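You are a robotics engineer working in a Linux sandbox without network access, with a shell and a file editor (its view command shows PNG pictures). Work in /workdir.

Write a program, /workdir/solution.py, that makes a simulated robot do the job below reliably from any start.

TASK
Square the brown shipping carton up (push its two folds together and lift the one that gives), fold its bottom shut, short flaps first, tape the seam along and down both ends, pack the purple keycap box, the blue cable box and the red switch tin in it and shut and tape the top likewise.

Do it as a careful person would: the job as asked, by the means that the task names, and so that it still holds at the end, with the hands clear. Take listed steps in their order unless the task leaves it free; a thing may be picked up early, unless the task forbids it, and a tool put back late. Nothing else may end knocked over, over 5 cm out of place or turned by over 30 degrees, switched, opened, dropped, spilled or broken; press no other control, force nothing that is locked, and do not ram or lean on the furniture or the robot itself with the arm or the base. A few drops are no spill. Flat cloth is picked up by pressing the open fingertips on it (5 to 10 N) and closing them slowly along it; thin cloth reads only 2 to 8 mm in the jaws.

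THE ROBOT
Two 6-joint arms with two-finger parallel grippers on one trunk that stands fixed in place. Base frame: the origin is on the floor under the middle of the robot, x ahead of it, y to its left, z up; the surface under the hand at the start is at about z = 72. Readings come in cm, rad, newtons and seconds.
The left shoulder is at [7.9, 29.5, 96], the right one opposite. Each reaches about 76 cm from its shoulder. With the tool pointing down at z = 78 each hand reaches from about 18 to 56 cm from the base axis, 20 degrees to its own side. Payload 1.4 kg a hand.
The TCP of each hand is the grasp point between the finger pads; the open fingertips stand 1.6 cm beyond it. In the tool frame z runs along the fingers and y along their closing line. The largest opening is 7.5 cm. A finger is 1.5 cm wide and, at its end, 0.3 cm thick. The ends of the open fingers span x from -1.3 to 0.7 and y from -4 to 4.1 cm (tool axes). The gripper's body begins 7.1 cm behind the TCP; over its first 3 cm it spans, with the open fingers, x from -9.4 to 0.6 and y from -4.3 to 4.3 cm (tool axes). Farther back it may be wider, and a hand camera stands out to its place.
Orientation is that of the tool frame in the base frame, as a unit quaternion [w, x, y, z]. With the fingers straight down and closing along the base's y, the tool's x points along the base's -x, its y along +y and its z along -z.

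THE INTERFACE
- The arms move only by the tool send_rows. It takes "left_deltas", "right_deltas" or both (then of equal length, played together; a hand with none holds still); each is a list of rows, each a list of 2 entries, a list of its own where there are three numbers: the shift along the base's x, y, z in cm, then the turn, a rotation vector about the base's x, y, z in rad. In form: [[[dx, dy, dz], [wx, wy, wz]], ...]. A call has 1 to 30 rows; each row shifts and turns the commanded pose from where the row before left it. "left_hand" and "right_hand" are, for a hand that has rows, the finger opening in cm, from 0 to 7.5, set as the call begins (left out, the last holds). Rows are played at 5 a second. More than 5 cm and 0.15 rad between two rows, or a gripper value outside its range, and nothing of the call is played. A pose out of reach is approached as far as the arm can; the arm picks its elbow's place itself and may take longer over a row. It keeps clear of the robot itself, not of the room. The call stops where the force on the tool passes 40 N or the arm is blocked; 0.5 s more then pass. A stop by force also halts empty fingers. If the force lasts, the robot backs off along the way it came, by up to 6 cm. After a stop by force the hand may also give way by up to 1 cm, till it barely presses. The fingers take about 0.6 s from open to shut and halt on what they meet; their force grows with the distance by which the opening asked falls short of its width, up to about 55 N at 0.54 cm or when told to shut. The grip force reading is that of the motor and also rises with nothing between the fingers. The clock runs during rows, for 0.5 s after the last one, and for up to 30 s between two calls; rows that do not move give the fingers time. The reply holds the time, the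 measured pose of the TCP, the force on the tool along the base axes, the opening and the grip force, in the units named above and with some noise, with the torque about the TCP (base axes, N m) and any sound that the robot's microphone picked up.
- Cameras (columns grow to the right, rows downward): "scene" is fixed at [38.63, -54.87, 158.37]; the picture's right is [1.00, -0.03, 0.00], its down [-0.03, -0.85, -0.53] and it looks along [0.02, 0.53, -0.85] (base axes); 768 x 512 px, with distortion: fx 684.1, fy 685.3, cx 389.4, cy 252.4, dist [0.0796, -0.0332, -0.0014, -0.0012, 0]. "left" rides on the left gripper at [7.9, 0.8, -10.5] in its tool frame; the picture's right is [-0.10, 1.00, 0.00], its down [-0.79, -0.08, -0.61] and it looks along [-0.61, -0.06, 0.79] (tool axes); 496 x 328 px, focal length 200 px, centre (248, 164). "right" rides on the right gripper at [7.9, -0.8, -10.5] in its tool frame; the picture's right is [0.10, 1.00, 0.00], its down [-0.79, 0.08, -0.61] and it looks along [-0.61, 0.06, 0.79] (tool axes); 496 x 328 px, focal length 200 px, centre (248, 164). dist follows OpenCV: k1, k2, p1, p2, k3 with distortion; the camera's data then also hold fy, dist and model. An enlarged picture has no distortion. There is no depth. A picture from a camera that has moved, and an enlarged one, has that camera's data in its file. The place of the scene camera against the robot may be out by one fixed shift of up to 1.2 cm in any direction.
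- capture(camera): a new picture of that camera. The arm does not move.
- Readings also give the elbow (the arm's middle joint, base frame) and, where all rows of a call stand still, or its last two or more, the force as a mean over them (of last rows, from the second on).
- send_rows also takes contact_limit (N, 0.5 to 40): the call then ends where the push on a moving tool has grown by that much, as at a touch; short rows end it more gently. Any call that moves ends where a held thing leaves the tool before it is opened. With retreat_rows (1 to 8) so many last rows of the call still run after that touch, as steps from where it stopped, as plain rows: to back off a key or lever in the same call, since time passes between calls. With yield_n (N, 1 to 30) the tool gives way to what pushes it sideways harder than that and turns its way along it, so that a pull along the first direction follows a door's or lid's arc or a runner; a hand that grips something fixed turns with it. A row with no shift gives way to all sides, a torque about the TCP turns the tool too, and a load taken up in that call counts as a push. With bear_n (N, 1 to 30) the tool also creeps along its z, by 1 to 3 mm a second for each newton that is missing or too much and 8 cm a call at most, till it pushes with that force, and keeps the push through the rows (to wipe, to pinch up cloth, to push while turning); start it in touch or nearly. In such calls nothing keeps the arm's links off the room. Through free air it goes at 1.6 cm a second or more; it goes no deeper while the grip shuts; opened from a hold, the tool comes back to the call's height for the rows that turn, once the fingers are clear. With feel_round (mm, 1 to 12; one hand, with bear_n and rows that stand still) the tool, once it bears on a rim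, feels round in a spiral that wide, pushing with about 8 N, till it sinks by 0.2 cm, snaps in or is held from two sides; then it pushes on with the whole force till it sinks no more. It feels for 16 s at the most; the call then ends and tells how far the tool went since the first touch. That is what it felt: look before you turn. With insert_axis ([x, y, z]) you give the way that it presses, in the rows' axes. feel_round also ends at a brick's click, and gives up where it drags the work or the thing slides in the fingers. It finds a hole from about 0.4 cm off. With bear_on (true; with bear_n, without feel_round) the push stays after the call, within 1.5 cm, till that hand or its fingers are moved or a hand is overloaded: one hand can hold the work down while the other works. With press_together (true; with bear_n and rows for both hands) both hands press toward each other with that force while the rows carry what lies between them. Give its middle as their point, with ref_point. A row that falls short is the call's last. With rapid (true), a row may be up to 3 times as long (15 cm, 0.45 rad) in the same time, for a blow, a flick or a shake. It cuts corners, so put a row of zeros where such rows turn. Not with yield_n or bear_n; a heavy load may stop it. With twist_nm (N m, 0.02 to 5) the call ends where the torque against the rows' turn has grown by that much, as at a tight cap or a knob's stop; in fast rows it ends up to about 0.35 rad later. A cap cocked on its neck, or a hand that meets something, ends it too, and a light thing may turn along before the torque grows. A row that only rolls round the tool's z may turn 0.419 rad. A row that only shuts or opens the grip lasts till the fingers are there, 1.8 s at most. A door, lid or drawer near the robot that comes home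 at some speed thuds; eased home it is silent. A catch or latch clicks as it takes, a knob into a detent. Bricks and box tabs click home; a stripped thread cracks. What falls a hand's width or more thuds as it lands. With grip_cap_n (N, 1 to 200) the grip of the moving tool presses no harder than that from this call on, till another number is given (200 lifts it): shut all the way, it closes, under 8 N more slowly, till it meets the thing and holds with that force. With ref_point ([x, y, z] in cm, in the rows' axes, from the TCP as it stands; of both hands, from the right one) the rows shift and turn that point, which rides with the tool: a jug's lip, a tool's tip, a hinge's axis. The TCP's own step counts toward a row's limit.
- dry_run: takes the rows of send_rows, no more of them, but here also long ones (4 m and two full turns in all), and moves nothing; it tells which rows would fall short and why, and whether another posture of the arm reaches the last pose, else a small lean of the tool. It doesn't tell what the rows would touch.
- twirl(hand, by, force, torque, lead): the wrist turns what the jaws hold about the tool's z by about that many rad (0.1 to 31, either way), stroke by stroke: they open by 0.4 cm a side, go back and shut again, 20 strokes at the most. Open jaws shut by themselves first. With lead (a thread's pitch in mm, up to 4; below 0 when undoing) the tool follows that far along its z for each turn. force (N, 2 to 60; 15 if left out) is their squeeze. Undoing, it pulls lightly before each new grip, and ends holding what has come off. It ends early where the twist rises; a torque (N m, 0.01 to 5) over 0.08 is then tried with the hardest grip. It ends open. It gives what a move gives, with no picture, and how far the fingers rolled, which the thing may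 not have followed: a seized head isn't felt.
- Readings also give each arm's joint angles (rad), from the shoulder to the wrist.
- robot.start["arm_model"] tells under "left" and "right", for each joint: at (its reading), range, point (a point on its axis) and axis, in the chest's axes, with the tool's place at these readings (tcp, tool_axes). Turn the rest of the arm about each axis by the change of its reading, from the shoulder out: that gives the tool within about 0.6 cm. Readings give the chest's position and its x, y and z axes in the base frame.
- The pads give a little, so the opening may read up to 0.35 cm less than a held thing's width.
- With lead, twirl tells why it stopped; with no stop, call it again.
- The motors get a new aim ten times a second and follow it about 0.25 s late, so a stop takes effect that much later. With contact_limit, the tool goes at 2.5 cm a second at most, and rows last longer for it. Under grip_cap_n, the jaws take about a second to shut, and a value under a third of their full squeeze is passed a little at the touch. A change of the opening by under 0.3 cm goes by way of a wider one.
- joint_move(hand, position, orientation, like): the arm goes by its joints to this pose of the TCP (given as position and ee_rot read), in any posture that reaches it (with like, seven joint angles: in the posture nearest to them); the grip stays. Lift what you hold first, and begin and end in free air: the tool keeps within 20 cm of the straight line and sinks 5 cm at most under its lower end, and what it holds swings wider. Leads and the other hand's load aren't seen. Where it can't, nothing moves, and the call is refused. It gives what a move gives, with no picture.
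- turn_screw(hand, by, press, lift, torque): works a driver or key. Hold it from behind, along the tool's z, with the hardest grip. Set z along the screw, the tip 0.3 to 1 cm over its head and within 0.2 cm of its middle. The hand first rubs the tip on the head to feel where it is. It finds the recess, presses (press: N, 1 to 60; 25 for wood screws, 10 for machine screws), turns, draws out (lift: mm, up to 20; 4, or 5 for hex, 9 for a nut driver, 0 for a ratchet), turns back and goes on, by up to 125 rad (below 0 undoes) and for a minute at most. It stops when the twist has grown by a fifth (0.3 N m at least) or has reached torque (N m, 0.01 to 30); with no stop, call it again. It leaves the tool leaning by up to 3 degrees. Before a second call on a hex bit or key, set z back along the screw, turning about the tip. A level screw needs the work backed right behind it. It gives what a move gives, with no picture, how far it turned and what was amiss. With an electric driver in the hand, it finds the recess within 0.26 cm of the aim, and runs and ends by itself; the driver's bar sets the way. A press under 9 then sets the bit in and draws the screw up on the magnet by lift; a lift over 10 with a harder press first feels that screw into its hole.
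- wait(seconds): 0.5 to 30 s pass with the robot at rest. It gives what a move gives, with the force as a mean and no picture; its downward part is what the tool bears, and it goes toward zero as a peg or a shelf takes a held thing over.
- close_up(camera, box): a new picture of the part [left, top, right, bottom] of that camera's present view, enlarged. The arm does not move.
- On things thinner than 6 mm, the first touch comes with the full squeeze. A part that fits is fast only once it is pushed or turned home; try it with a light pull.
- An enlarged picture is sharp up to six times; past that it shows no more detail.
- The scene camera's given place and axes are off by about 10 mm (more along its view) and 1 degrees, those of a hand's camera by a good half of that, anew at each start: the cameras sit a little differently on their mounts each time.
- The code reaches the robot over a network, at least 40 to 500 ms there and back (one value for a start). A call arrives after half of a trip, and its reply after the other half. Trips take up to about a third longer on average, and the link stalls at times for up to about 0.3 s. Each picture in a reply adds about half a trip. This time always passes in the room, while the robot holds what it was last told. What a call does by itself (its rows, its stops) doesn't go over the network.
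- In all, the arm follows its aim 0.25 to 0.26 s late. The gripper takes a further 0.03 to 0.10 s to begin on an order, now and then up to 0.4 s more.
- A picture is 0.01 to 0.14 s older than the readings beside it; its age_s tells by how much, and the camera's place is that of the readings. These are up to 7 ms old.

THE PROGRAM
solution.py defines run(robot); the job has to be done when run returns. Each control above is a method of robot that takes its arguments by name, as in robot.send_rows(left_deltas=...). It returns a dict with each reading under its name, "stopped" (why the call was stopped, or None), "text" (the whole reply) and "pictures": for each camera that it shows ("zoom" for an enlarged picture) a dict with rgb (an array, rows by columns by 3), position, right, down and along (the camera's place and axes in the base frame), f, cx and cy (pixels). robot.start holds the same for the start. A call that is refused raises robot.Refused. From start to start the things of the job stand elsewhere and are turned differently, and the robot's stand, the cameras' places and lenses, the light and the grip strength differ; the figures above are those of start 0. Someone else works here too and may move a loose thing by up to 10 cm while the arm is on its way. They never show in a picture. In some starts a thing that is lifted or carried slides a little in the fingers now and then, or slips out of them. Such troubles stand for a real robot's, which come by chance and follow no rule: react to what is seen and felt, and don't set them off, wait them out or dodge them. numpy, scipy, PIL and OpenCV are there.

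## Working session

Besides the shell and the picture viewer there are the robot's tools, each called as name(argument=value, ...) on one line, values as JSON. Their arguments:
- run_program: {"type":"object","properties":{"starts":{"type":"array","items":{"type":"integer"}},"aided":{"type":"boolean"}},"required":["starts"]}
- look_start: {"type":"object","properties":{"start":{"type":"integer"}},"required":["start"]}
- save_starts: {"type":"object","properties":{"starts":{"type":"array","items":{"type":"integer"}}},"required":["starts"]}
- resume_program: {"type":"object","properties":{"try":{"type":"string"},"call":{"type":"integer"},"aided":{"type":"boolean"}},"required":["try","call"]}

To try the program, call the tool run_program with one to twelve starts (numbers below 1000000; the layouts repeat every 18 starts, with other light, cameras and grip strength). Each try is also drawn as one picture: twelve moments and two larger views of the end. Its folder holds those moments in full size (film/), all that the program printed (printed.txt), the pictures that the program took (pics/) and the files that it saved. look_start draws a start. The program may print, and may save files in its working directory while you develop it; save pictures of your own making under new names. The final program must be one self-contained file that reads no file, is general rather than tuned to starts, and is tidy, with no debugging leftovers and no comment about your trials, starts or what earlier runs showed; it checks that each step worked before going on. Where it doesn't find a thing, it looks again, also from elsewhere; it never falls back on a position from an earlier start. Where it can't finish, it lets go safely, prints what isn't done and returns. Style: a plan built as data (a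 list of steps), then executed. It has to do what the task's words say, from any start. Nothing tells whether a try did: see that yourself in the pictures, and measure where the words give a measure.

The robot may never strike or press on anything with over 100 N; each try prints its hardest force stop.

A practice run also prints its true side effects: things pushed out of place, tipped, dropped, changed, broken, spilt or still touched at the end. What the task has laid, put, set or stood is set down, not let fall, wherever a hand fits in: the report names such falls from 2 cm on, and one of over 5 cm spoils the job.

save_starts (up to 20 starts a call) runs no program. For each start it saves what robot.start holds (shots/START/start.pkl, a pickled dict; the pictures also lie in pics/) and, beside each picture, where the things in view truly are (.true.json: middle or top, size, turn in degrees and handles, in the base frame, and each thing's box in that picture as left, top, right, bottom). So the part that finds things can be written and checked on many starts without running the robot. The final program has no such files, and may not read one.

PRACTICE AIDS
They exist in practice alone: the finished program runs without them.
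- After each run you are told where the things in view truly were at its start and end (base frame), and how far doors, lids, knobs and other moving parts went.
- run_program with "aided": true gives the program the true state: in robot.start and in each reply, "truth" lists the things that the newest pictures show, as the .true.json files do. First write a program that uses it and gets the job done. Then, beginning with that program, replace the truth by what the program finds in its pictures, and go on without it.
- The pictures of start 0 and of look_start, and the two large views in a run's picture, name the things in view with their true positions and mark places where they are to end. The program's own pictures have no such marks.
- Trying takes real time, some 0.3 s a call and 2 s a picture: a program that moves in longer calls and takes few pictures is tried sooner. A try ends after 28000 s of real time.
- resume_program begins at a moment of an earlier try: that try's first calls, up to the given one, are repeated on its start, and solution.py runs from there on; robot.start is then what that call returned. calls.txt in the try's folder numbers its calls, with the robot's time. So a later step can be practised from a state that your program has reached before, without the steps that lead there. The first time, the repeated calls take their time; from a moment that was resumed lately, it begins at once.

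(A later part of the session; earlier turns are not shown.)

View /workdir/tmp/m0.png

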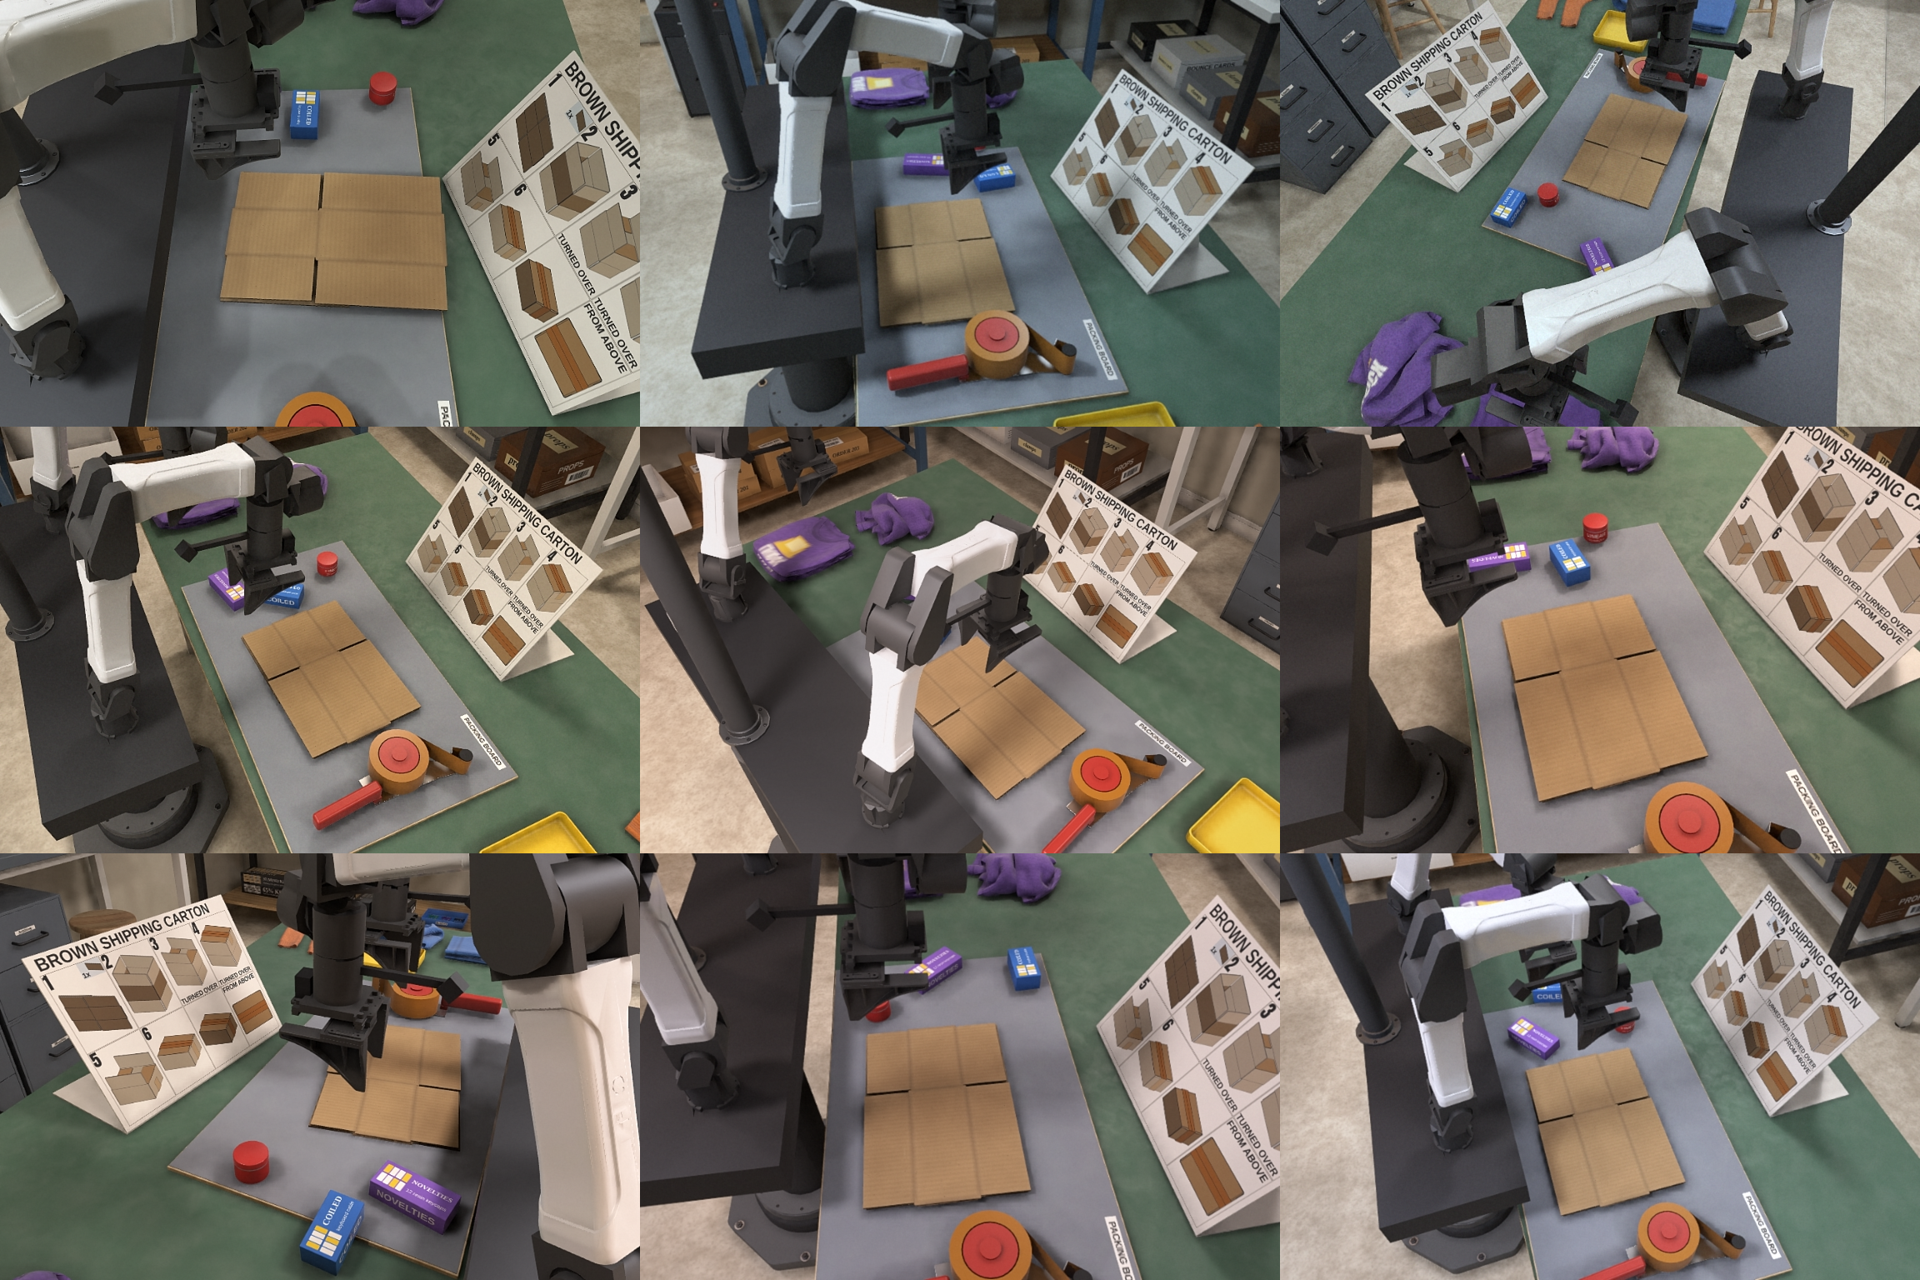

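View /workdir/tmp/m1.png

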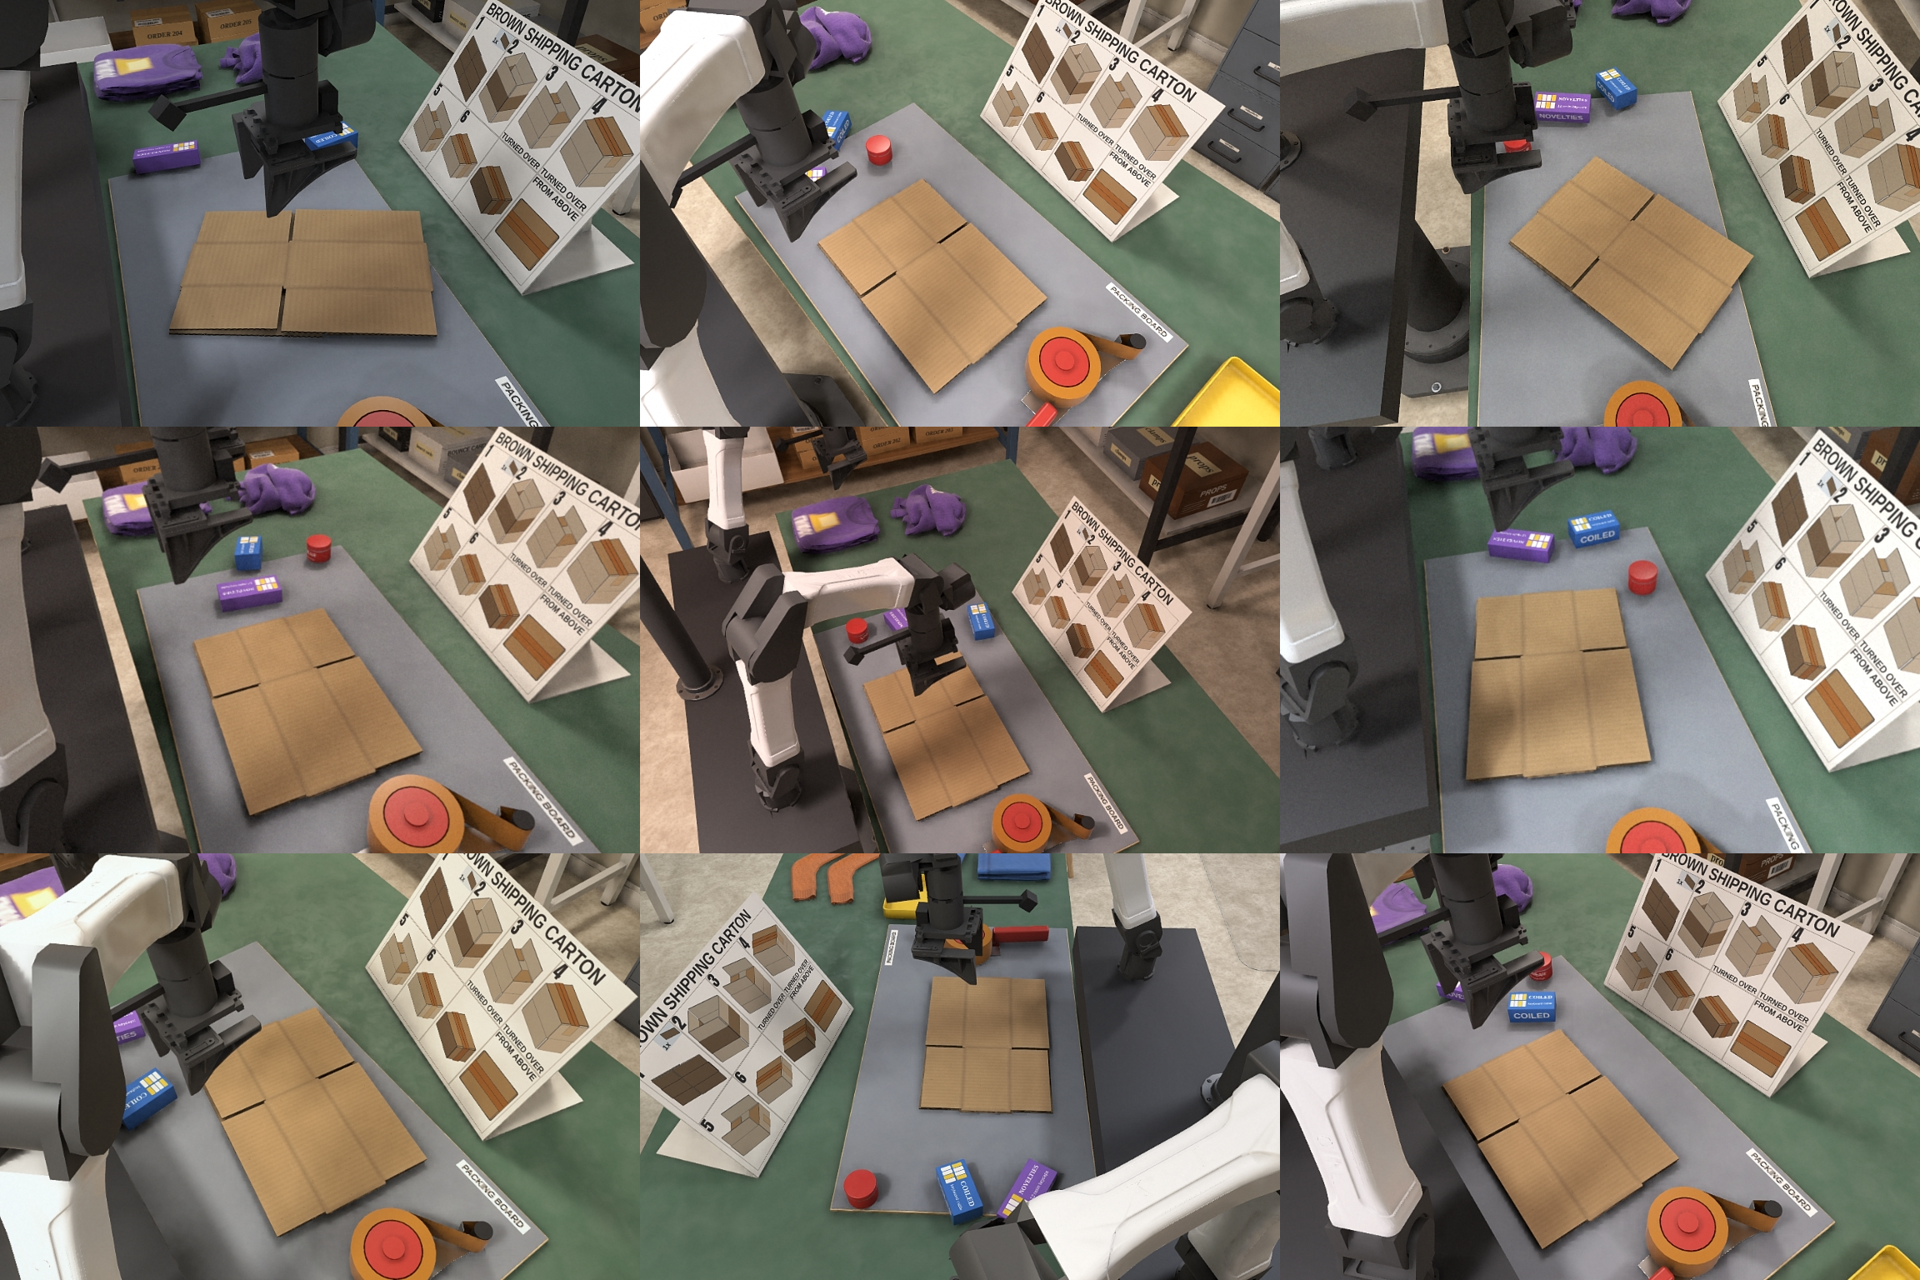

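```bash
cd /workdir && cat > tmp/all.py <<'E'
import pickle,json,numpy as np
for s in range(18):
    T={}
    for c in ['scene','left','right']:
        for x in json.load(open(f'shots/{s}/pics/000_{c}.true.json'))['things']:
            T[x['name']]=x
    d=pickle.load(open(f'shots/{s}/start.pkl','rb'))
    p=d['pictures']['scene']
    print('--',s,d['left_position'],d['right_position'],d['chest position'],p['position'],p['f'],p['rgb'].shape,p.get('model'), d['pictures']['left']['f'], d['pictures']['left']['rgb'].shape, d['pictures']['left'].get('dist'))
    for n,x in T.items():
        if ('flap' in n or 'wall' in n) and s!=1: continue
        if 'shirt' in n or 'inside' in n or 'box' in n or 'tin' in n: continue
        x.pop('box',0)
        print('  ',x)
E
python3 tmp/all.py
```

```text
-- 0 [33.08, 21.44, 96.59] [25.86, -8.1, 99.05] [0.01, -0.01, 96.0] [ 38.63 -54.87 158.37] 684.1 (512, 768, 3) radial 200.0 (328, 496, 3) None
   {'name': 'brown shipping carton', 'centre': [34.6, -6.6, 73.1], 'size': [21.0, 9.6, 0.4], 'yaw': -4.0, 'tilt': 0, 'foot_top_z': [72.9, 73.2]}
   {'name': 'packing board', 'centre': [36.2, -11.7, 72.4], 'size': [76.0, 44.0, 0.9], 'yaw': -90.0, 'tilt': 0, 'foot_top_z': [72.0, 72.9]}
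   {'name': 'red tape gun', 'centre': [34.7, -40.5, 75.8], 'size': [30.7, 12.5, 5.8], 'yaw': 5.0, 'tilt': 0, 'foot_top_z': [72.9, 78.7], 'handles': [[25.5, -43.1, 75.8]]}
-- 1 [36.67, 13.99, 94.23] [34.85, -18.13, 94.22] [-0.01, -0.0, 96.0] [  19.23 -103.15  156.61] 684.1 (512, 768, 3) radial 200.0 (328, 496, 3) None
   {'name': 'brown shipping carton', 'centre': [32.3, -9.1, 73.1], 'size': [21.0, 9.6, 0.4], 'yaw': -92.0, 'tilt': 0, 'foot_top_z': [72.9, 73.2]}
   {'name': 'brown shipping carton back wall', 'centre': [31.7, -24.1, 74.0], 'moves': 'turns', 'axis': [-1.0, 0.04, 0.0], 'pivot': [31.3, -34.6, 73.8], 'now': 178.0, 'shut_open': [90.0, 0.0]}
   {'name': 'packing board', 'centre': [37.0, -15.3, 72.4], 'size': [76.0, 44.0, 0.9], 'yaw': -92.0, 'tilt': 0, 'foot_top_z': [72.0, 72.9]}
   {'name': 'brown shipping carton back top flap', 'centre': [40.4, -24.4, 74.0], 'handles': [[43.3, -24.5, 74.0]], 'moves': 'turns', 'axis': [0.04, 1.0, 0.0], 'pivot': [36.5, -24.2, 74.0], 'now': 0.0, 'shut_open': [90.0, 0.0]}
   {'name': 'brown shipping carton right wall', 'centre': [31.6, -27.1, 73.3], 'moves': 'turns', 'axis': [-1.0, 0.04, 0.0], 'pivot': [31.9, -19.6, 73.2], 'now': 2.0, 'shut_open': [90.0, 0.0]}
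   {'name': 'brown shipping carton front top flap', 'centre': [40.9, -9.4, 73.1], 'handles': [[43.9, -9.5, 73.1]], 'moves': 'turns', 'axis': [-0.04, -1.0, 0.0], 'pivot': [37.1, -9.3, 73.1], 'now': 0.0, 'shut_open': [90.0, 0.0]}
   {'name': 'brown shipping carton left wall', 'centre': [32.4, -6.1, 73.7], 'moves': 'turns', 'axis': [-1.0, 0.04, 0.0], 'pivot': [32.1, -13.6, 73.8], 'now': 2.0, 'shut_open': [90.0, 0.0]}
   {'name': 'brown shipping carton back bottom flap', 'centre': [23.1, -23.7, 74.0], 'handles': [[20.0, -27.0, 74.0]], 'moves': 'turns', 'axis': [-0.04, -1.0, 0.0], 'pivot': [26.9, -23.9, 74.0], 'now': 0.0, 'shut_open': [90.0, 0.0]}
   {'name': 'brown shipping carton left top flap', 'centre': [40.6, -6.4, 73.7], 'handles': [[43.6, -6.5, 73.7]], 'moves': 'turns', 'axis': [0.04, 1.0, -0.03], 'pivot': [36.8, -6.2, 73.7], 'now': 0.0, 'shut_open': [90.0, 0.0]}
   {'name': 'brown shipping carton right bottom flap', 'centre': [23.4, -26.8, 73.3], 'handles': [[20.5, -24.2, 73.3]], 'moves': 'turns', 'axis': [0.04, 1.0, -0.03], 'pivot': [27.2, -26.9, 73.3], 'now': -0.0, 'shut_open': [90.0, 0.0]}
   {'name': 'brown shipping carton front bottom flap', 'centre': [23.7, -8.8, 73.1], 'handles': [[20.8, -5.2, 73.1]], 'moves': 'turns', 'axis': [0.04, 1.0, 0.0], 'pivot': [27.5, -8.9, 73.1], 'now': 0.0, 'shut_open': [90.0, 0.0]}
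   {'name': 'brown shipping carton left bottom flap', 'centre': [24.2, -5.8, 73.7], 'handles': [[21.1, -8.0, 73.8]], 'moves': 'turns', 'axis': [-0.04, -1.0, 0.03], 'pivot': [28.0, -5.9, 73.7], 'now': 0.0, 'shut_open': [90.0, 0.0]}
-- 2 [32.27, 52.43, 94.05] [30.89, -11.95, 99.24] [-0.02, 0.01, 96.0] [ 24.66  60.51 161.22] 482.2 (512, 768, 3) radial 200.0 (328, 496, 3) None
   {'name': 'brown shipping carton', 'centre': [45.0, -8.3, 73.1], 'size': [21.0, 9.6, 0.4], 'yaw': -93.0, 'tilt': 0, 'foot_top_z': [72.9, 73.2]}
   {'name': 'packing board', 'centre': [47.6, -15.9, 72.4], 'size': [76.0, 44.0, 0.9], 'yaw': -93.0, 'tilt': 0, 'foot_top_z': [72.0, 72.9]}
-- 3 [26.46, 6.26, 99.44] [31.97, -23.13, 100.51] [-0.02, 0.0, 96.01] [ 15.05 -94.54 171.33] 684.1 (512, 768, 3) radial 200.0 (328, 496, 3) None
   {'name': 'packing board', 'centre': [48.0, -25.4, 72.4], 'size': [76.0, 44.0, 0.9], 'yaw': -91.0, 'tilt': 0, 'foot_top_z': [72.0, 72.9]}
-- 4 [34.09, 50.3, 94.34] [33.82, -20.22, 96.67] [-0.0, -0.0, 95.99] [-11.75 -71.   174.14] 684.1 (512, 768, 3) radial 200.0 (328, 496, 3) None
   {'name': 'packing board', 'centre': [41.3, -18.6, 72.4], 'size': [76.0, 44.0, 0.9], 'yaw': -90.0, 'tilt': 0, 'foot_top_z': [72.0, 72.9]}
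-- 5 [32.14, 9.24, 97.08] [30.65, -24.3, 97.08] [-0.01, -0.0, 96.01] [ 37.14 -75.36 143.69] 635.2 (512, 768, 3) radial 200.0 (328, 496, 3) None
   {'name': 'packing board', 'centre': [52.1, -24.6, 72.4], 'size': [76.0, 44.0, 0.9], 'yaw': -89.0, 'tilt': 0, 'foot_top_z': [72.0, 72.9]}
-- 6 [32.59, 6.39, 94.41] [35.14, -22.85, 94.21] [-0.0, 0.02, 96.01] [ 19.15  58.71 129.76] 622.5 (512, 768, 3) radial 200.0 (328, 496, 3) None
   {'name': 'brown shipping carton', 'centre': [34.1, -14.3, 73.1], 'size': [21.0, 9.6, 0.4], 'yaw': -80.0, 'tilt': 0, 'foot_top_z': [72.9, 73.2]}
   {'name': 'packing board', 'centre': [37.4, -22.9, 72.4], 'size': [76.0, 44.0, 0.9], 'yaw': -92.0, 'tilt': 0, 'foot_top_z': [72.0, 72.9]}
   {'name': 'red tape gun', 'centre': [34.9, -51.6, 75.8], 'size': [30.7, 12.5, 5.8], 'yaw': 3.0, 'tilt': 0, 'foot_top_z': [72.9, 78.7], 'handles': [[25.6, -53.8, 75.8]]}
   {'name': 'carton leaflet', 'centre': [76.5, -12.0, 85.3], 'size': [42.0, 19.3, 26.5], 'yaw': -101.0, 'tilt': 0, 'foot_top_z': [72.0, 98.5]}
-- 7 [26.91, 3.5, 99.32] [28.32, -27.55, 100.91] [0.01, -0.01, 96.01] [ 36.13 -83.09 149.38] 668.9 (512, 768, 3) radial 200.0 (328, 496, 3) None
   {'name': 'brown shipping carton', 'centre': [37.9, -19.7, 73.1], 'size': [21.0, 9.6, 0.4], 'yaw': -90.0, 'tilt': 0, 'foot_top_z': [72.9, 73.2]}
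   {'name': 'packing board', 'centre': [40.8, -27.3, 72.4], 'size': [76.0, 44.0, 0.9], 'yaw': -90.0, 'tilt': 0, 'foot_top_z': [72.0, 72.9]}
-- 8 [27.27, -0.09, 94.38] [30.49, -25.01, 102.11] [0.0, -0.01, 96.01] [ 15.33 -88.94 177.11] 684.1 (512, 768, 3) radial 200.0 (328, 496, 3) None
   {'name': 'brown shipping carton', 'centre': [34.3, -20.6, 73.1], 'size': [21.0, 9.6, 0.4], 'yaw': -92.0, 'tilt': 0, 'foot_top_z': [72.9, 73.2]}
   {'name': 'packing board', 'centre': [37.0, -28.2, 72.4], 'size': [76.0, 44.0, 0.9], 'yaw': -92.0, 'tilt': 0, 'foot_top_z': [72.0, 72.9]}
-- 9 [27.0, 45.4, 97.98] [35.3, -17.51, 94.2] [0.01, -0.0, 96.0] [ 24.79 -67.14 132.43] 663.3 (512, 768, 3) radial 200.0 (328, 496, 3) None
   {'name': 'brown shipping carton', 'centre': [35.5, -10.0, 73.1], 'size': [21.0, 9.6, 0.4], 'yaw': -24.0, 'tilt': 0, 'foot_top_z': [72.9, 73.2]}
   {'name': 'packing board', 'centre': [38.2, -16.3, 72.4], 'size': [76.0, 44.0, 0.9], 'yaw': -91.0, 'tilt': 0, 'foot_top_z': [72.0, 72.9]}
-- 10 [33.42, 21.27, 94.09] [26.41, -6.54, 100.16] [0.01, 0.0, 96.0] [ 18.95 -49.37 151.33] 581.6 (512, 768, 3) radial 200.0 (328, 496, 3) None
   {'name': 'brown shipping carton', 'centre': [44.5, -6.3, 73.1], 'size': [21.0, 9.6, 0.4], 'yaw': -91.0, 'tilt': 0, 'foot_top_z': [72.9, 73.2]}
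   {'name': 'packing board', 'centre': [47.3, -13.9, 72.4], 'size': [76.0, 44.0, 0.9], 'yaw': -91.0, 'tilt': 0, 'foot_top_z': [72.0, 72.9]}
-- 11 [36.64, 14.06, 94.27] [29.44, -15.66, 100.42] [0.01, -0.02, 96.0] [ 42.41 -56.5  153.34] 599.3 (512, 768, 3) radial 200.0 (328, 496, 3) None
   {'name': 'brown shipping carton', 'centre': [46.7, -13.6, 73.1], 'size': [21.0, 9.6, 0.4], 'yaw': -46.0, 'tilt': 0, 'foot_top_z': [72.9, 73.2]}
   {'name': 'packing board', 'centre': [48.0, -19.9, 72.4], 'size': [76.0, 44.0, 0.9], 'yaw': -92.0, 'tilt': 0, 'foot_top_z': [72.0, 72.9]}
   {'name': 'red tape gun', 'centre': [45.6, -48.7, 75.8], 'size': [30.7, 12.5, 5.8], 'yaw': 3.0, 'tilt': 0, 'foot_top_z': [72.9, 78.7], 'handles': [[36.3, -51.0, 75.8]]}
-- 12 [34.11, 20.03, 96.47] [26.87, -4.31, 99.0] [0.02, -0.02, 96.0] [ 18.03 -61.08 134.79] 610.5 (512, 768, 3) radial 200.0 (328, 496, 3) None
   {'name': 'brown shipping carton', 'centre': [40.3, -2.2, 73.1], 'size': [21.0, 9.6, 0.4], 'yaw': -93.0, 'tilt': 0, 'foot_top_z': [72.9, 73.2]}
   {'name': 'packing board', 'centre': [42.9, -9.9, 72.4], 'size': [76.0, 44.0, 0.9], 'yaw': -93.0, 'tilt': 0, 'foot_top_z': [72.0, 72.9]}
-- 13 [35.38, 47.99, 93.97] [33.6, -20.54, 94.07] [0.0, -0.01, 96.0] [ 19.75 -82.66 179.46] 663.0 (512, 768, 3) radial 200.0 (328, 496, 3) None
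   {'name': 'packing board', 'centre': [41.8, -21.0, 72.4], 'size': [76.0, 44.0, 0.9], 'yaw': -88.0, 'tilt': 0, 'foot_top_z': [72.0, 72.9]}
-- 14 [34.92, 49.16, 94.42] [29.82, -14.75, 102.02] [0.01, 0.0, 95.99] [ 25.03 -76.08 144.29] 684.1 (512, 768, 3) radial 200.0 (328, 496, 3) None
   {'name': 'packing board', 'centre': [37.9, -24.3, 72.4], 'size': [76.0, 44.0, 0.9], 'yaw': -92.0, 'tilt': 0, 'foot_top_z': [72.0, 72.9]}
-- 15 [27.77, 18.41, 102.02] [26.87, -2.3, 94.34] [0.0, 0.02, 96.01] [ 17.98 -47.78 149.98] 666.2 (512, 768, 3) radial 200.0 (328, 496, 3) None
   {'name': 'packing board', 'centre': [37.0, -5.0, 72.4], 'size': [76.0, 44.0, 0.9], 'yaw': -89.0, 'tilt': 0, 'foot_top_z': [72.0, 72.9]}
-- 16 [27.65, 43.51, 97.37] [36.55, -20.31, 94.2] [-0.02, 0.01, 96.0] [ 34.7   57.64 160.85] 684.1 (512, 768, 3) radial 200.0 (328, 496, 3) None
   {'name': 'brown shipping carton', 'centre': [34.0, -14.4, 73.1], 'size': [21.0, 9.6, 0.4], 'yaw': -89.0, 'tilt': 0, 'foot_top_z': [72.9, 73.2]}
   {'name': 'packing board', 'centre': [37.1, -21.9, 72.4], 'size': [76.0, 44.0, 0.9], 'yaw': -89.0, 'tilt': 0, 'foot_top_z': [72.0, 72.9]}
   {'name': 'red tape gun', 'centre': [35.7, -50.7, 75.8], 'size': [30.7, 12.5, 5.8], 'yaw': 6.0, 'tilt': 0, 'foot_top_z': [72.9, 78.7], 'handles': [[26.6, -53.3, 75.8]]}
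-- 17 [33.9, 20.09, 97.35] [25.92, -8.09, 101.02] [-0.01, -0.0, 96.0] [ 12.77 -59.6  145.38] 618.0 (512, 768, 3) radial 200.0 (328, 496, 3) None
   {'name': 'brown shipping carton', 'centre': [34.0, -5.8, 73.1], 'size': [21.0, 9.6, 0.4], 'yaw': -90.0, 'tilt': 0, 'foot_top_z': [72.9, 73.2]}
   {'name': 'packing board', 'centre': [37.0, -13.3, 72.4], 'size': [76.0, 44.0, 0.9], 'yaw': -90.0, 'tilt': 0, 'foot_top_z': [72.0, 72.9]}
```

```bash
cd /workdir && cat > solution.py <<'E'
import numpy as np
from PIL import Image
def run(robot):
    def cu(cam, box, name):
        r = robot.close_up(camera=cam, box=box)
        p = r['pictures']['zoom']
        print(name, {k:(v if k!='rgb' else v.shape) for k,v in p.items()})
        Image.fromarray(p['rgb']).save(name+'.png')
        return r
    print(dir(robot))
    r=cu('scene',[490,75,745,355],'leaf')
    print(r['text'])
    cu('scene',[280,340,540,490],'gun')
    cu('scene',[380,360,530,470],'gun2')
    cu('scene',[260,220,470,400],'carton')
    r=robot.send_rows(right_deltas=[[[0.5,-2.6,0],[0,0,0]]]*10)
    print(r['text'])
    print({k:v for k,v in r.items() if k not in('pictures','text')}, list(r['pictures']))
    r=robot.capture(camera='right')
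    print(r.get('truth'))
    cu('right',[60,0,436,250],'gun3')
    r=robot.dry_run(right_deltas=[[[50,-2.6,0],[0,0,0]]])
    print(r)
E
```

```text
(no output)
```

run_program(starts=[1], aided=true)

```text
start 1: the program ran to its end; ended at 4 s after 8 calls; force stops 0; side effects: none; picture: runs/003_start1/film.png
truly, at the start (base frame, cm): brown shipping carton middle [32.3, -9.1, 73.1], turned -92.0 degrees; purple keycap box middle [34.6, 15.6, 74.4], turned 166.0 degrees; brown shipping carton inside top [28.1, -8.9, 80.7], turned -92.0 degrees; blue cable box middle [49.7, 6.5, 74.7], turned -175.0 degrees; red switch tin middle [48.9, 23.9, 74.7], turned 150.0 degrees; brown shipping carton back wall middle [31.7, -24.1, 74.0], turned to 178.0 degrees (shut 90.0, open 0.0); packing board middle [37.0, -15.3, 72.4], turned -92.0 degrees; brown shipping carton back top flap middle [40.4, -24.4, 74.0], turned to 0.0 degrees (shut 90.0, open 0.0); brown shipping carton right wall middle [31.6, -27.1, 73.3], turned to 2.0 degrees (shut 90.0, open 0.0); brown shipping carton front top flap middle [40.9, -9.4, 73.1], turned to 0.0 degrees (shut 90.0, open 0.0); brown shipping carton left wall middle [32.4, -6.1, 73.7], turned to 2.0 degrees (shut 90.0, open 0.0); brown shipping carton back bottom flap middle [23.1, -23.7, 74.0], turned to 0.0 degrees (shut 90.0, open 0.0); brown shipping carton left top flap middle [40.6, -6.4, 73.7], turned to 0.0 degrees (shut 90.0, open 0.0); brown shipping carton right bottom flap middle [23.4, -26.8, 73.3], turned to -0.0 degrees (shut 90.0, open 0.0); brown shipping carton front bottom flap middle [23.7, -8.8, 73.1], turned to 0.0 degrees (shut 90.0, open 0.0); brown shipping carton left bottom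 flap middle [24.2, -5.8, 73.7], turned to 0.0 degrees (shut 90.0, open 0.0)
truly, at the end (base frame, cm): brown shipping carton middle [32.3, -9.1, 73.1], turned -92.0 degrees; purple keycap box middle [34.6, 15.6, 74.4], turned 166.0 degrees; brown shipping carton inside top [28.1, -8.9, 80.7], turned -92.0 degrees; blue cable box middle [49.7, 6.5, 74.7], turned -175.0 degrees; red switch tin middle [48.9, 23.9, 74.7], turned 150.0 degrees; red tape gun middle [34.5, -44.0, 75.8], turned 3.0 degrees; brown shipping carton right top flap middle [39.9, -27.4, 73.3], turned to -0.0 degrees (shut 90.0, open 0.0); brown shipping carton right wall middle [31.6, -27.1, 73.3], turned to 2.0 degrees (shut 90.0, open 0.0); brown shipping carton back top flap middle [40.4, -24.4, 74.0], turned to 0.0 degrees (shut 90.0, open 0.0); brown shipping carton left wall middle [32.4, -6.1, 73.7], turned to 2.0 degrees (shut 90.0, open 0.0); brown shipping carton left top flap middle [40.6, -6.4, 73.7], turned to 0.0 degrees (shut 90.0, open 0.0); brown shipping carton back wall middle [31.7, -24.1, 74.0], turned to 178.0 degrees (shut 90.0, open 0.0); brown shipping carton left bottom flap middle [24.2, -5.8, 73.7], turned to 0.0 degrees (shut 90.0, open 0.0); brown shipping carton front top flap middle [40.9, -9.4, 73.1], turned to 0.0 degrees (shut 90.0, open 0.0); brown shipping carton right bottom flap middle [23.4, -26.8, 73.3], turned to -0.0 degrees (shut 90.0, open 0.0); yellow tray middle [52.2, -65.5, 73.5], turned -90.0 degrees
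truly, parts that move: brown shipping carton back wall turns from 90 (shut) to 0 (open) degrees: 178 at the start, 178 to 178 on the way, 178 at the end; brown shipping carton back top flap turns from 90 (shut) to 0 (open) degrees: 0 at the start, 0 to 0 on the way, 0 at the end; brown shipping carton right wall turns from 90 (shut) to 0 (open) degrees: 2 at the start, 2 to 2 on the way, 2 at the end; brown shipping carton front top flap turns from 90 (shut) to 0 (open) degrees: 0 at the start, 0 to 0 on the way, 0 at the end; brown shipping carton left wall turns from 90 (shut) to 0 (open) degrees: 2 at the start, 2 to 2 on the way, 2 at the end; brown shipping carton back bottom flap turns from 90 (shut) to 0 (open) degrees: 0 at the start, 0 to 0 on the way, 0 at the end; brown shipping carton left top flap turns from 90 (shut) to 0 (open) degrees: 0 at the start, 0 to 0 on the way, 0 at the end; brown shipping carton right bottom flap turns from 90 (shut) to 0 (open) degrees: -0 at the start, -0 to -0 on the way, -0 at the end
': [49.7, 6.5, 74.7], 'size': [9.0, 5.0, 3.6], 'yaw': -175.0, 'tilt': 0, 'foot_top_z': [72.9, 76.5]}, {'name': 'red switch tin', 'centre': [48.9, 23.9, 74.7], 'size': [5.2, 5.2, 4.2], 'yaw': 150.0, 'tilt': 16, 'foot_top_z': [71.7, 77.7]}, {'name': 'red tape gun', 'centre': [34.5, -44.0, 75.8], 'size': [30.7, 12.5, 5.8], 'yaw': 3.0, 'tilt': 0, 'foot_top_z': [72.9, 78.7], 'handles': [[25.2, -46.3, 75.8]]}, {'name': 'brown shipping carton right top flap', 'centre': [39.9, -27.4, 73.3], 'handles': [[42.8, -27.5, 73.3]], 'moves': 'turns', 'axis': [-0.04, -1.0, 0.03], 'pivot': [36.0, -27.2, 73.3], 'now': -0.0, 'shut_open': [90.0, 0.0]}, {'name': 'brown shipping carton right wall', 'centre': [31.6, -27.1, 73.3], 'moves': 'turns', 'axis': [-1.0, 0.04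, 0.0], 'pivot': [31.9, -19.6, 73.2], 'now': 2.0, 'shut_open': [90.0, 0.0]}, {'name': 'brown shipping carton back top flap', 'centre': [40.4, -24.4, 74.0], 'handles': [[43.3, -24.5, 74.0]], 'moves': 'turns', 'axis': [0.04, 1.0, 0.0], 'pivot': [36.5, -24.2, 74.0], 'now': 0.0, 'shut_open': [90.0, 0.0]}, {'name': 'brown shipping carton left wall', 'centre': [32.4, -6.1, 73.7], 'moves': 'turns', 'axis': [-1.0, 0.04, 0.0], 'pivot': [32.1, -13.6, 73.8], 'now': 2.0, 'shut_open': [90.0, 0.0]}, {'name': 'brown shipping carton left top flap', 'centre': [40.6, -6.4, 73.7], 'handles': [[43.6, -6.5, 73.7]], 'moves': 'turns', 'axis': [0.04, 1.0, -0.03], 'pivot': [36.8, -6.2, 73.7], 'now': 0.0, 'shut_open': [90.0, 0.0]}, {'name': 'brown shipping carton back wall', 'centre': [31.7, -24.1, 74.0], 'moves': 'turns', 'axis': [-1.0, 0.04, 0.0], 'pivot': [31.3, -34.6, 73.8], 'now': 178.0, 'shut_open': [90.0, 0.0]}, {'name': 'brown shipping carton left bottom flap', 'centre': [24.2, -5.8, 73.7], 'handles': [[21.1, -8.0, 73.8]], 'moves': 'turns', 'axis': [-0.04, -1.0, 0.03], 'pivot': [28.0, -5.9, 73.7], 'now': 0.0, 'shut_open': [90.0, 0.0]}, {'name': 'brown shipping carton front top flap', 'centre': [40.9, -9.4, 73.1], 'handles': [[43.9, -9.5, 73.1]], 'moves': 'turns', 'axis': [-0.04, -1.0, 0.0], 'pivot': [37.1, -9.3, 73.1], 'now': 0.0, 'shut_open': [90.0, 0.0]}, {'name': 'brown shipping carton right bottom flap', 'centre': [23.4, -26.8, 73.3], 'handles': [[20.5, -24.2, 73.3]], 'moves': 'turns', 'axis': [0.04, 1.0, -0.03], 'pivot': [27.2, -26.9, 73.3], 'now': -0.0, 'shut_open': [90.0, 0.0]}, {'name': 'yellow tray', 'centre': [52.2, -65.5, 73.5], 'size': [16.0, 18.0, 3.0], 'yaw': -90.0, 'tilt': 0, 'foot_top_z': [72.0, 75.0]}], 'pictures': {}}
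```

```bash
cd /workdir && ls -R runs/003_start1; cut -c1-700 runs/003_start1/printed.txt; cat runs/003_start1/calls.txt
```

```text
runs/003_start1:
calls.txt
carton.png
film
film.png
gun.png
gun2.png
gun3.png
leaf.png
pics
printed.txt
solution.py

runs/003_start1/film:
00_0s.png
01_0s.png
02_0s.png
03_0s.png
04_0s.png
05_0s.png
06_4s.png
07_4s.png
08_4s.png
09_4s.png
10_4s.png
11_4s.png

runs/003_start1/pics:
000_left.json
000_left.png
000_right.json
000_right.png
000_scene.json
000_scene.png
001_zoom.json
001_zoom.png
002_zoom.json
002_zoom.png
003_zoom.json
003_zoom.png
004_zoom.json
004_zoom.png
006_right.json
006_right.png
007_zoom.json
007_zoom.png
['Refused', '__class__', '__delattr__', '__dict__', '__dir__', '__doc__', '__eq__', '__firstlineno__', '__format__', '__ge__', '__getattr__', '__getattribute__', '__getstate__', '__gt__', '__hash__', '__init__', '__init_subclass__', '__le__', '__lt__', '__module__', '__ne__', '__new__', '__reduce__', '__reduce_ex__', '__repr__', '__setattr__', '__sizeof__', '__static_attributes__', '__str__', '__subclasshook__', '__weakref__', '_answer', '_n', 'start']
leaf {'position': array([  19.23, -103.15,  156.61]), 'right': array([ 0.9809, -0.1944,  0.    ]), 'down': array([-0.1218, -0.6147, -0.7793]), 'along': array([ 0.1515,  0.7644, -0.6266]), 'f': 1260.1, 'cx': 52.5, 'cy': 323.7, 'age_s': 0.09, 'rgb': (512, 768, 3)}
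1.84 times; it has an f, cx and cy of its own
gun {'position': array([  19.23, -103.15,  156.61]), 'right': array([ 0.9809, -0.1944,  0.    ]), 'down': array([-0.1218, -0.6147, -0.7793]), 'along': array([ 0.1515,  0.7644, -0.6266]), 'f': 2028.2, 'cx': 323.1, 'cy': -222.3, 'age_s': 0.099, 'rgb': (512, 768, 3)}
gun2 {'position': array([  19.23, -103.15,  156.61]), 'right': array([ 0.9809, -0.1944,  0.    ]), 'down': array([-0.1218, -0.6147, -0.7793]), 'along': array([ 0.1515,  0.7644, -0.6266]), 'f': 3218.1, 'cx': 76.5, 'cy': -503.7, 'age_s': 0.105, 'rgb': (512, 768, 3)}
carton {'position': array([  19.23, -103.15,  156.61]), 'right': array([ 0.9809, -0.1944,  0.    ]), 'down': array([-0.1218, -0.6147, -0.7793]), 'along': array([ 0.1515,  0.7644, -0.6266]), 'f': 1954.1, 'cx': 453.0, 'cy': 92.1, 'age_s': 0.087, 'rgb': (512, 768, 3)}
clock: 3.9
left_position: [36.66, 13.99, 94.23]
left_ee_rot: [0.0, 0.006, 1.0, -0.008]
left_wrist_force: [-0.2, -0.4, -0.3]
left_ft_torque: [0.01, 0.0, 0.02]
left_finger_gap: 7.49
left_grasp_force: 0.0
left_joint angles: [0.424, 0.44, 0.0, 1.435, 1.26, 1.557, 0.41]
left_elbow: [18.11, 24.5, 119.9]
right_position: [39.71, -44.0, 94.47]
right_ee_rot: [0.007, 0.008, 1.0, -0.001]
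right_wrist_force: [-3.8, 1.2, -1.3]
right_ft_torque: [0.05, -0.05, -0.07]
right_finger_gap: 7.49
right_grasp_force: 0.0
right_joint angles: [-0.354, 0.518, 0.0, 1.307, 1.302, 1.567, -0.34]
right_elbow: [20.11, -35.19, 118.88]
right joints allow a turn about the tool's z of: [2.443, -1.745]
chest position: [-0.01, -0.01, 96.0]
chest axes: [[1.0, 0.0, 0.0], [0.0, 1.0, 0.0001], [0.0, -0.0001, 1.0]]
{'stopped': None, 'clock': 3.9, 'left_position': [36.66, 13.99, 94.23], 'left_ee_rot': [0.0, 0.006, 1.0, -0.008], 'left_wrist_force': [-0.2, -0.4, -0.3], 'left_ft_torque': [0.01, 0.0, 0.02], 'left_finger_gap': 7.49, 'left_grasp_force': 0.0, 'left_joint angles': [0.424, 0.44, 0.0, 1.435, 1.26, 1.557, 0.41], 'left_elbow': [18.11, 24.5, 119.9], 'right_position': [39.71, -44.0, 94.47], 'right_ee_rot': [0.007, 0.008, 1.0, -0.001], 'right_wrist_force': [-3.8, 1.2, -1.3], 'right_ft_torque': [0.05, -0.05, -0.07], 'right_finger_gap': 7.49, 'right_grasp_force': 0.0, 'right_joint angles': [-0.354, 0.518, 0.0, 1.307, 1.302, 1.567, -0.34], 'right_elbow': [20.11, -35.19, 118.88], "right joints allow a tur
[{'name': 'brown shipping carton', 'centre': [32.3, -9.1, 73.1], 'size': [21.0, 9.6, 0.4], 'yaw': -92.0, 'tilt': 0, 'foot_top_z': [72.9, 73.2]}, {'name': 'purple keycap box', 'centre': [34.6, 15.6, 74.4], 'size': [11.5, 5.2, 3.0], 'yaw': 166.0, 'tilt': 0, 'foot_top_z': [72.9, 75.9]}, {'name': 'brown shipping carton inside', 'top': [28.1, -8.9, 80.7], 'size': [19.8, 13.8], 'yaw': -92.0}, {'name': 'blue cable box', 'centre': [49.7, 6.5, 74.7], 'size': [9.0, 5.0, 3.6], 'yaw': -175.0, 'tilt': 0, 'foot_top_z': [72.9, 76.5]}, {'name': 'red switch tin', 'centre': [48.9, 23.9, 74.7], 'size': [5.2, 5.2, 4.2], 'yaw': 150.0, 'tilt': 16, 'foot_top_z': [71.7, 77.7]}, {'name': 'red tape gun', 'centre': [3
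gun3 {'position': array([ 31.55, -44.93, 104.93]), 'right': array([-0.0913,  0.9958,  0.    ]), 'down': array([0.7823, 0.0717, 0.6186]), 'along': array([ 0.6161,  0.0565, -0.7857]), 'f': 262.4, 'cx': 248.0, 'cy': 215.2, 'age_s': 0.103, 'rgb': (328, 496, 3)}
{'stopped': None, 'text': 'right hand would fall short: row 1 (row 1: joint 4 at its end (1 is at the shoulder); short by 43.9 cm and 0.0 rad; no clear posture reaches the last pose from here)', 'right hand would fall short': 'row 1 (row 1: joint 4 at its end (1 is at the shoulder); short by 43.9 cm and 0.0 rad; no clear posture reaches the last pose from here)', 'truth': [{'name': 'brown shipping carton', 'centre': [32.3, -9.1, 73.1], 'size': [21.0, 9.6, 0.4], 'yaw': -92.0, 'tilt': 0, 'foot_top_z': [72.9, 73.2]}, {'name': 'purple keycap box', 'centre': [34.6, 15.6, 74.4], 'size': [11.5, 5.2, 3.0], 'yaw': 166.0, 'tilt': 0, 'foot_top_z': [72.9, 75.9]}, {'name': 'brown shipping carton inside',
1 0.1 s close_up
2 0.4 s close_up
3 0.7 s close_up
4 1.1 s close_up
5 3.9 s send_rows
6 4.0 s capture
7 4.1 s close_up
8 4.2 s dry_run
```

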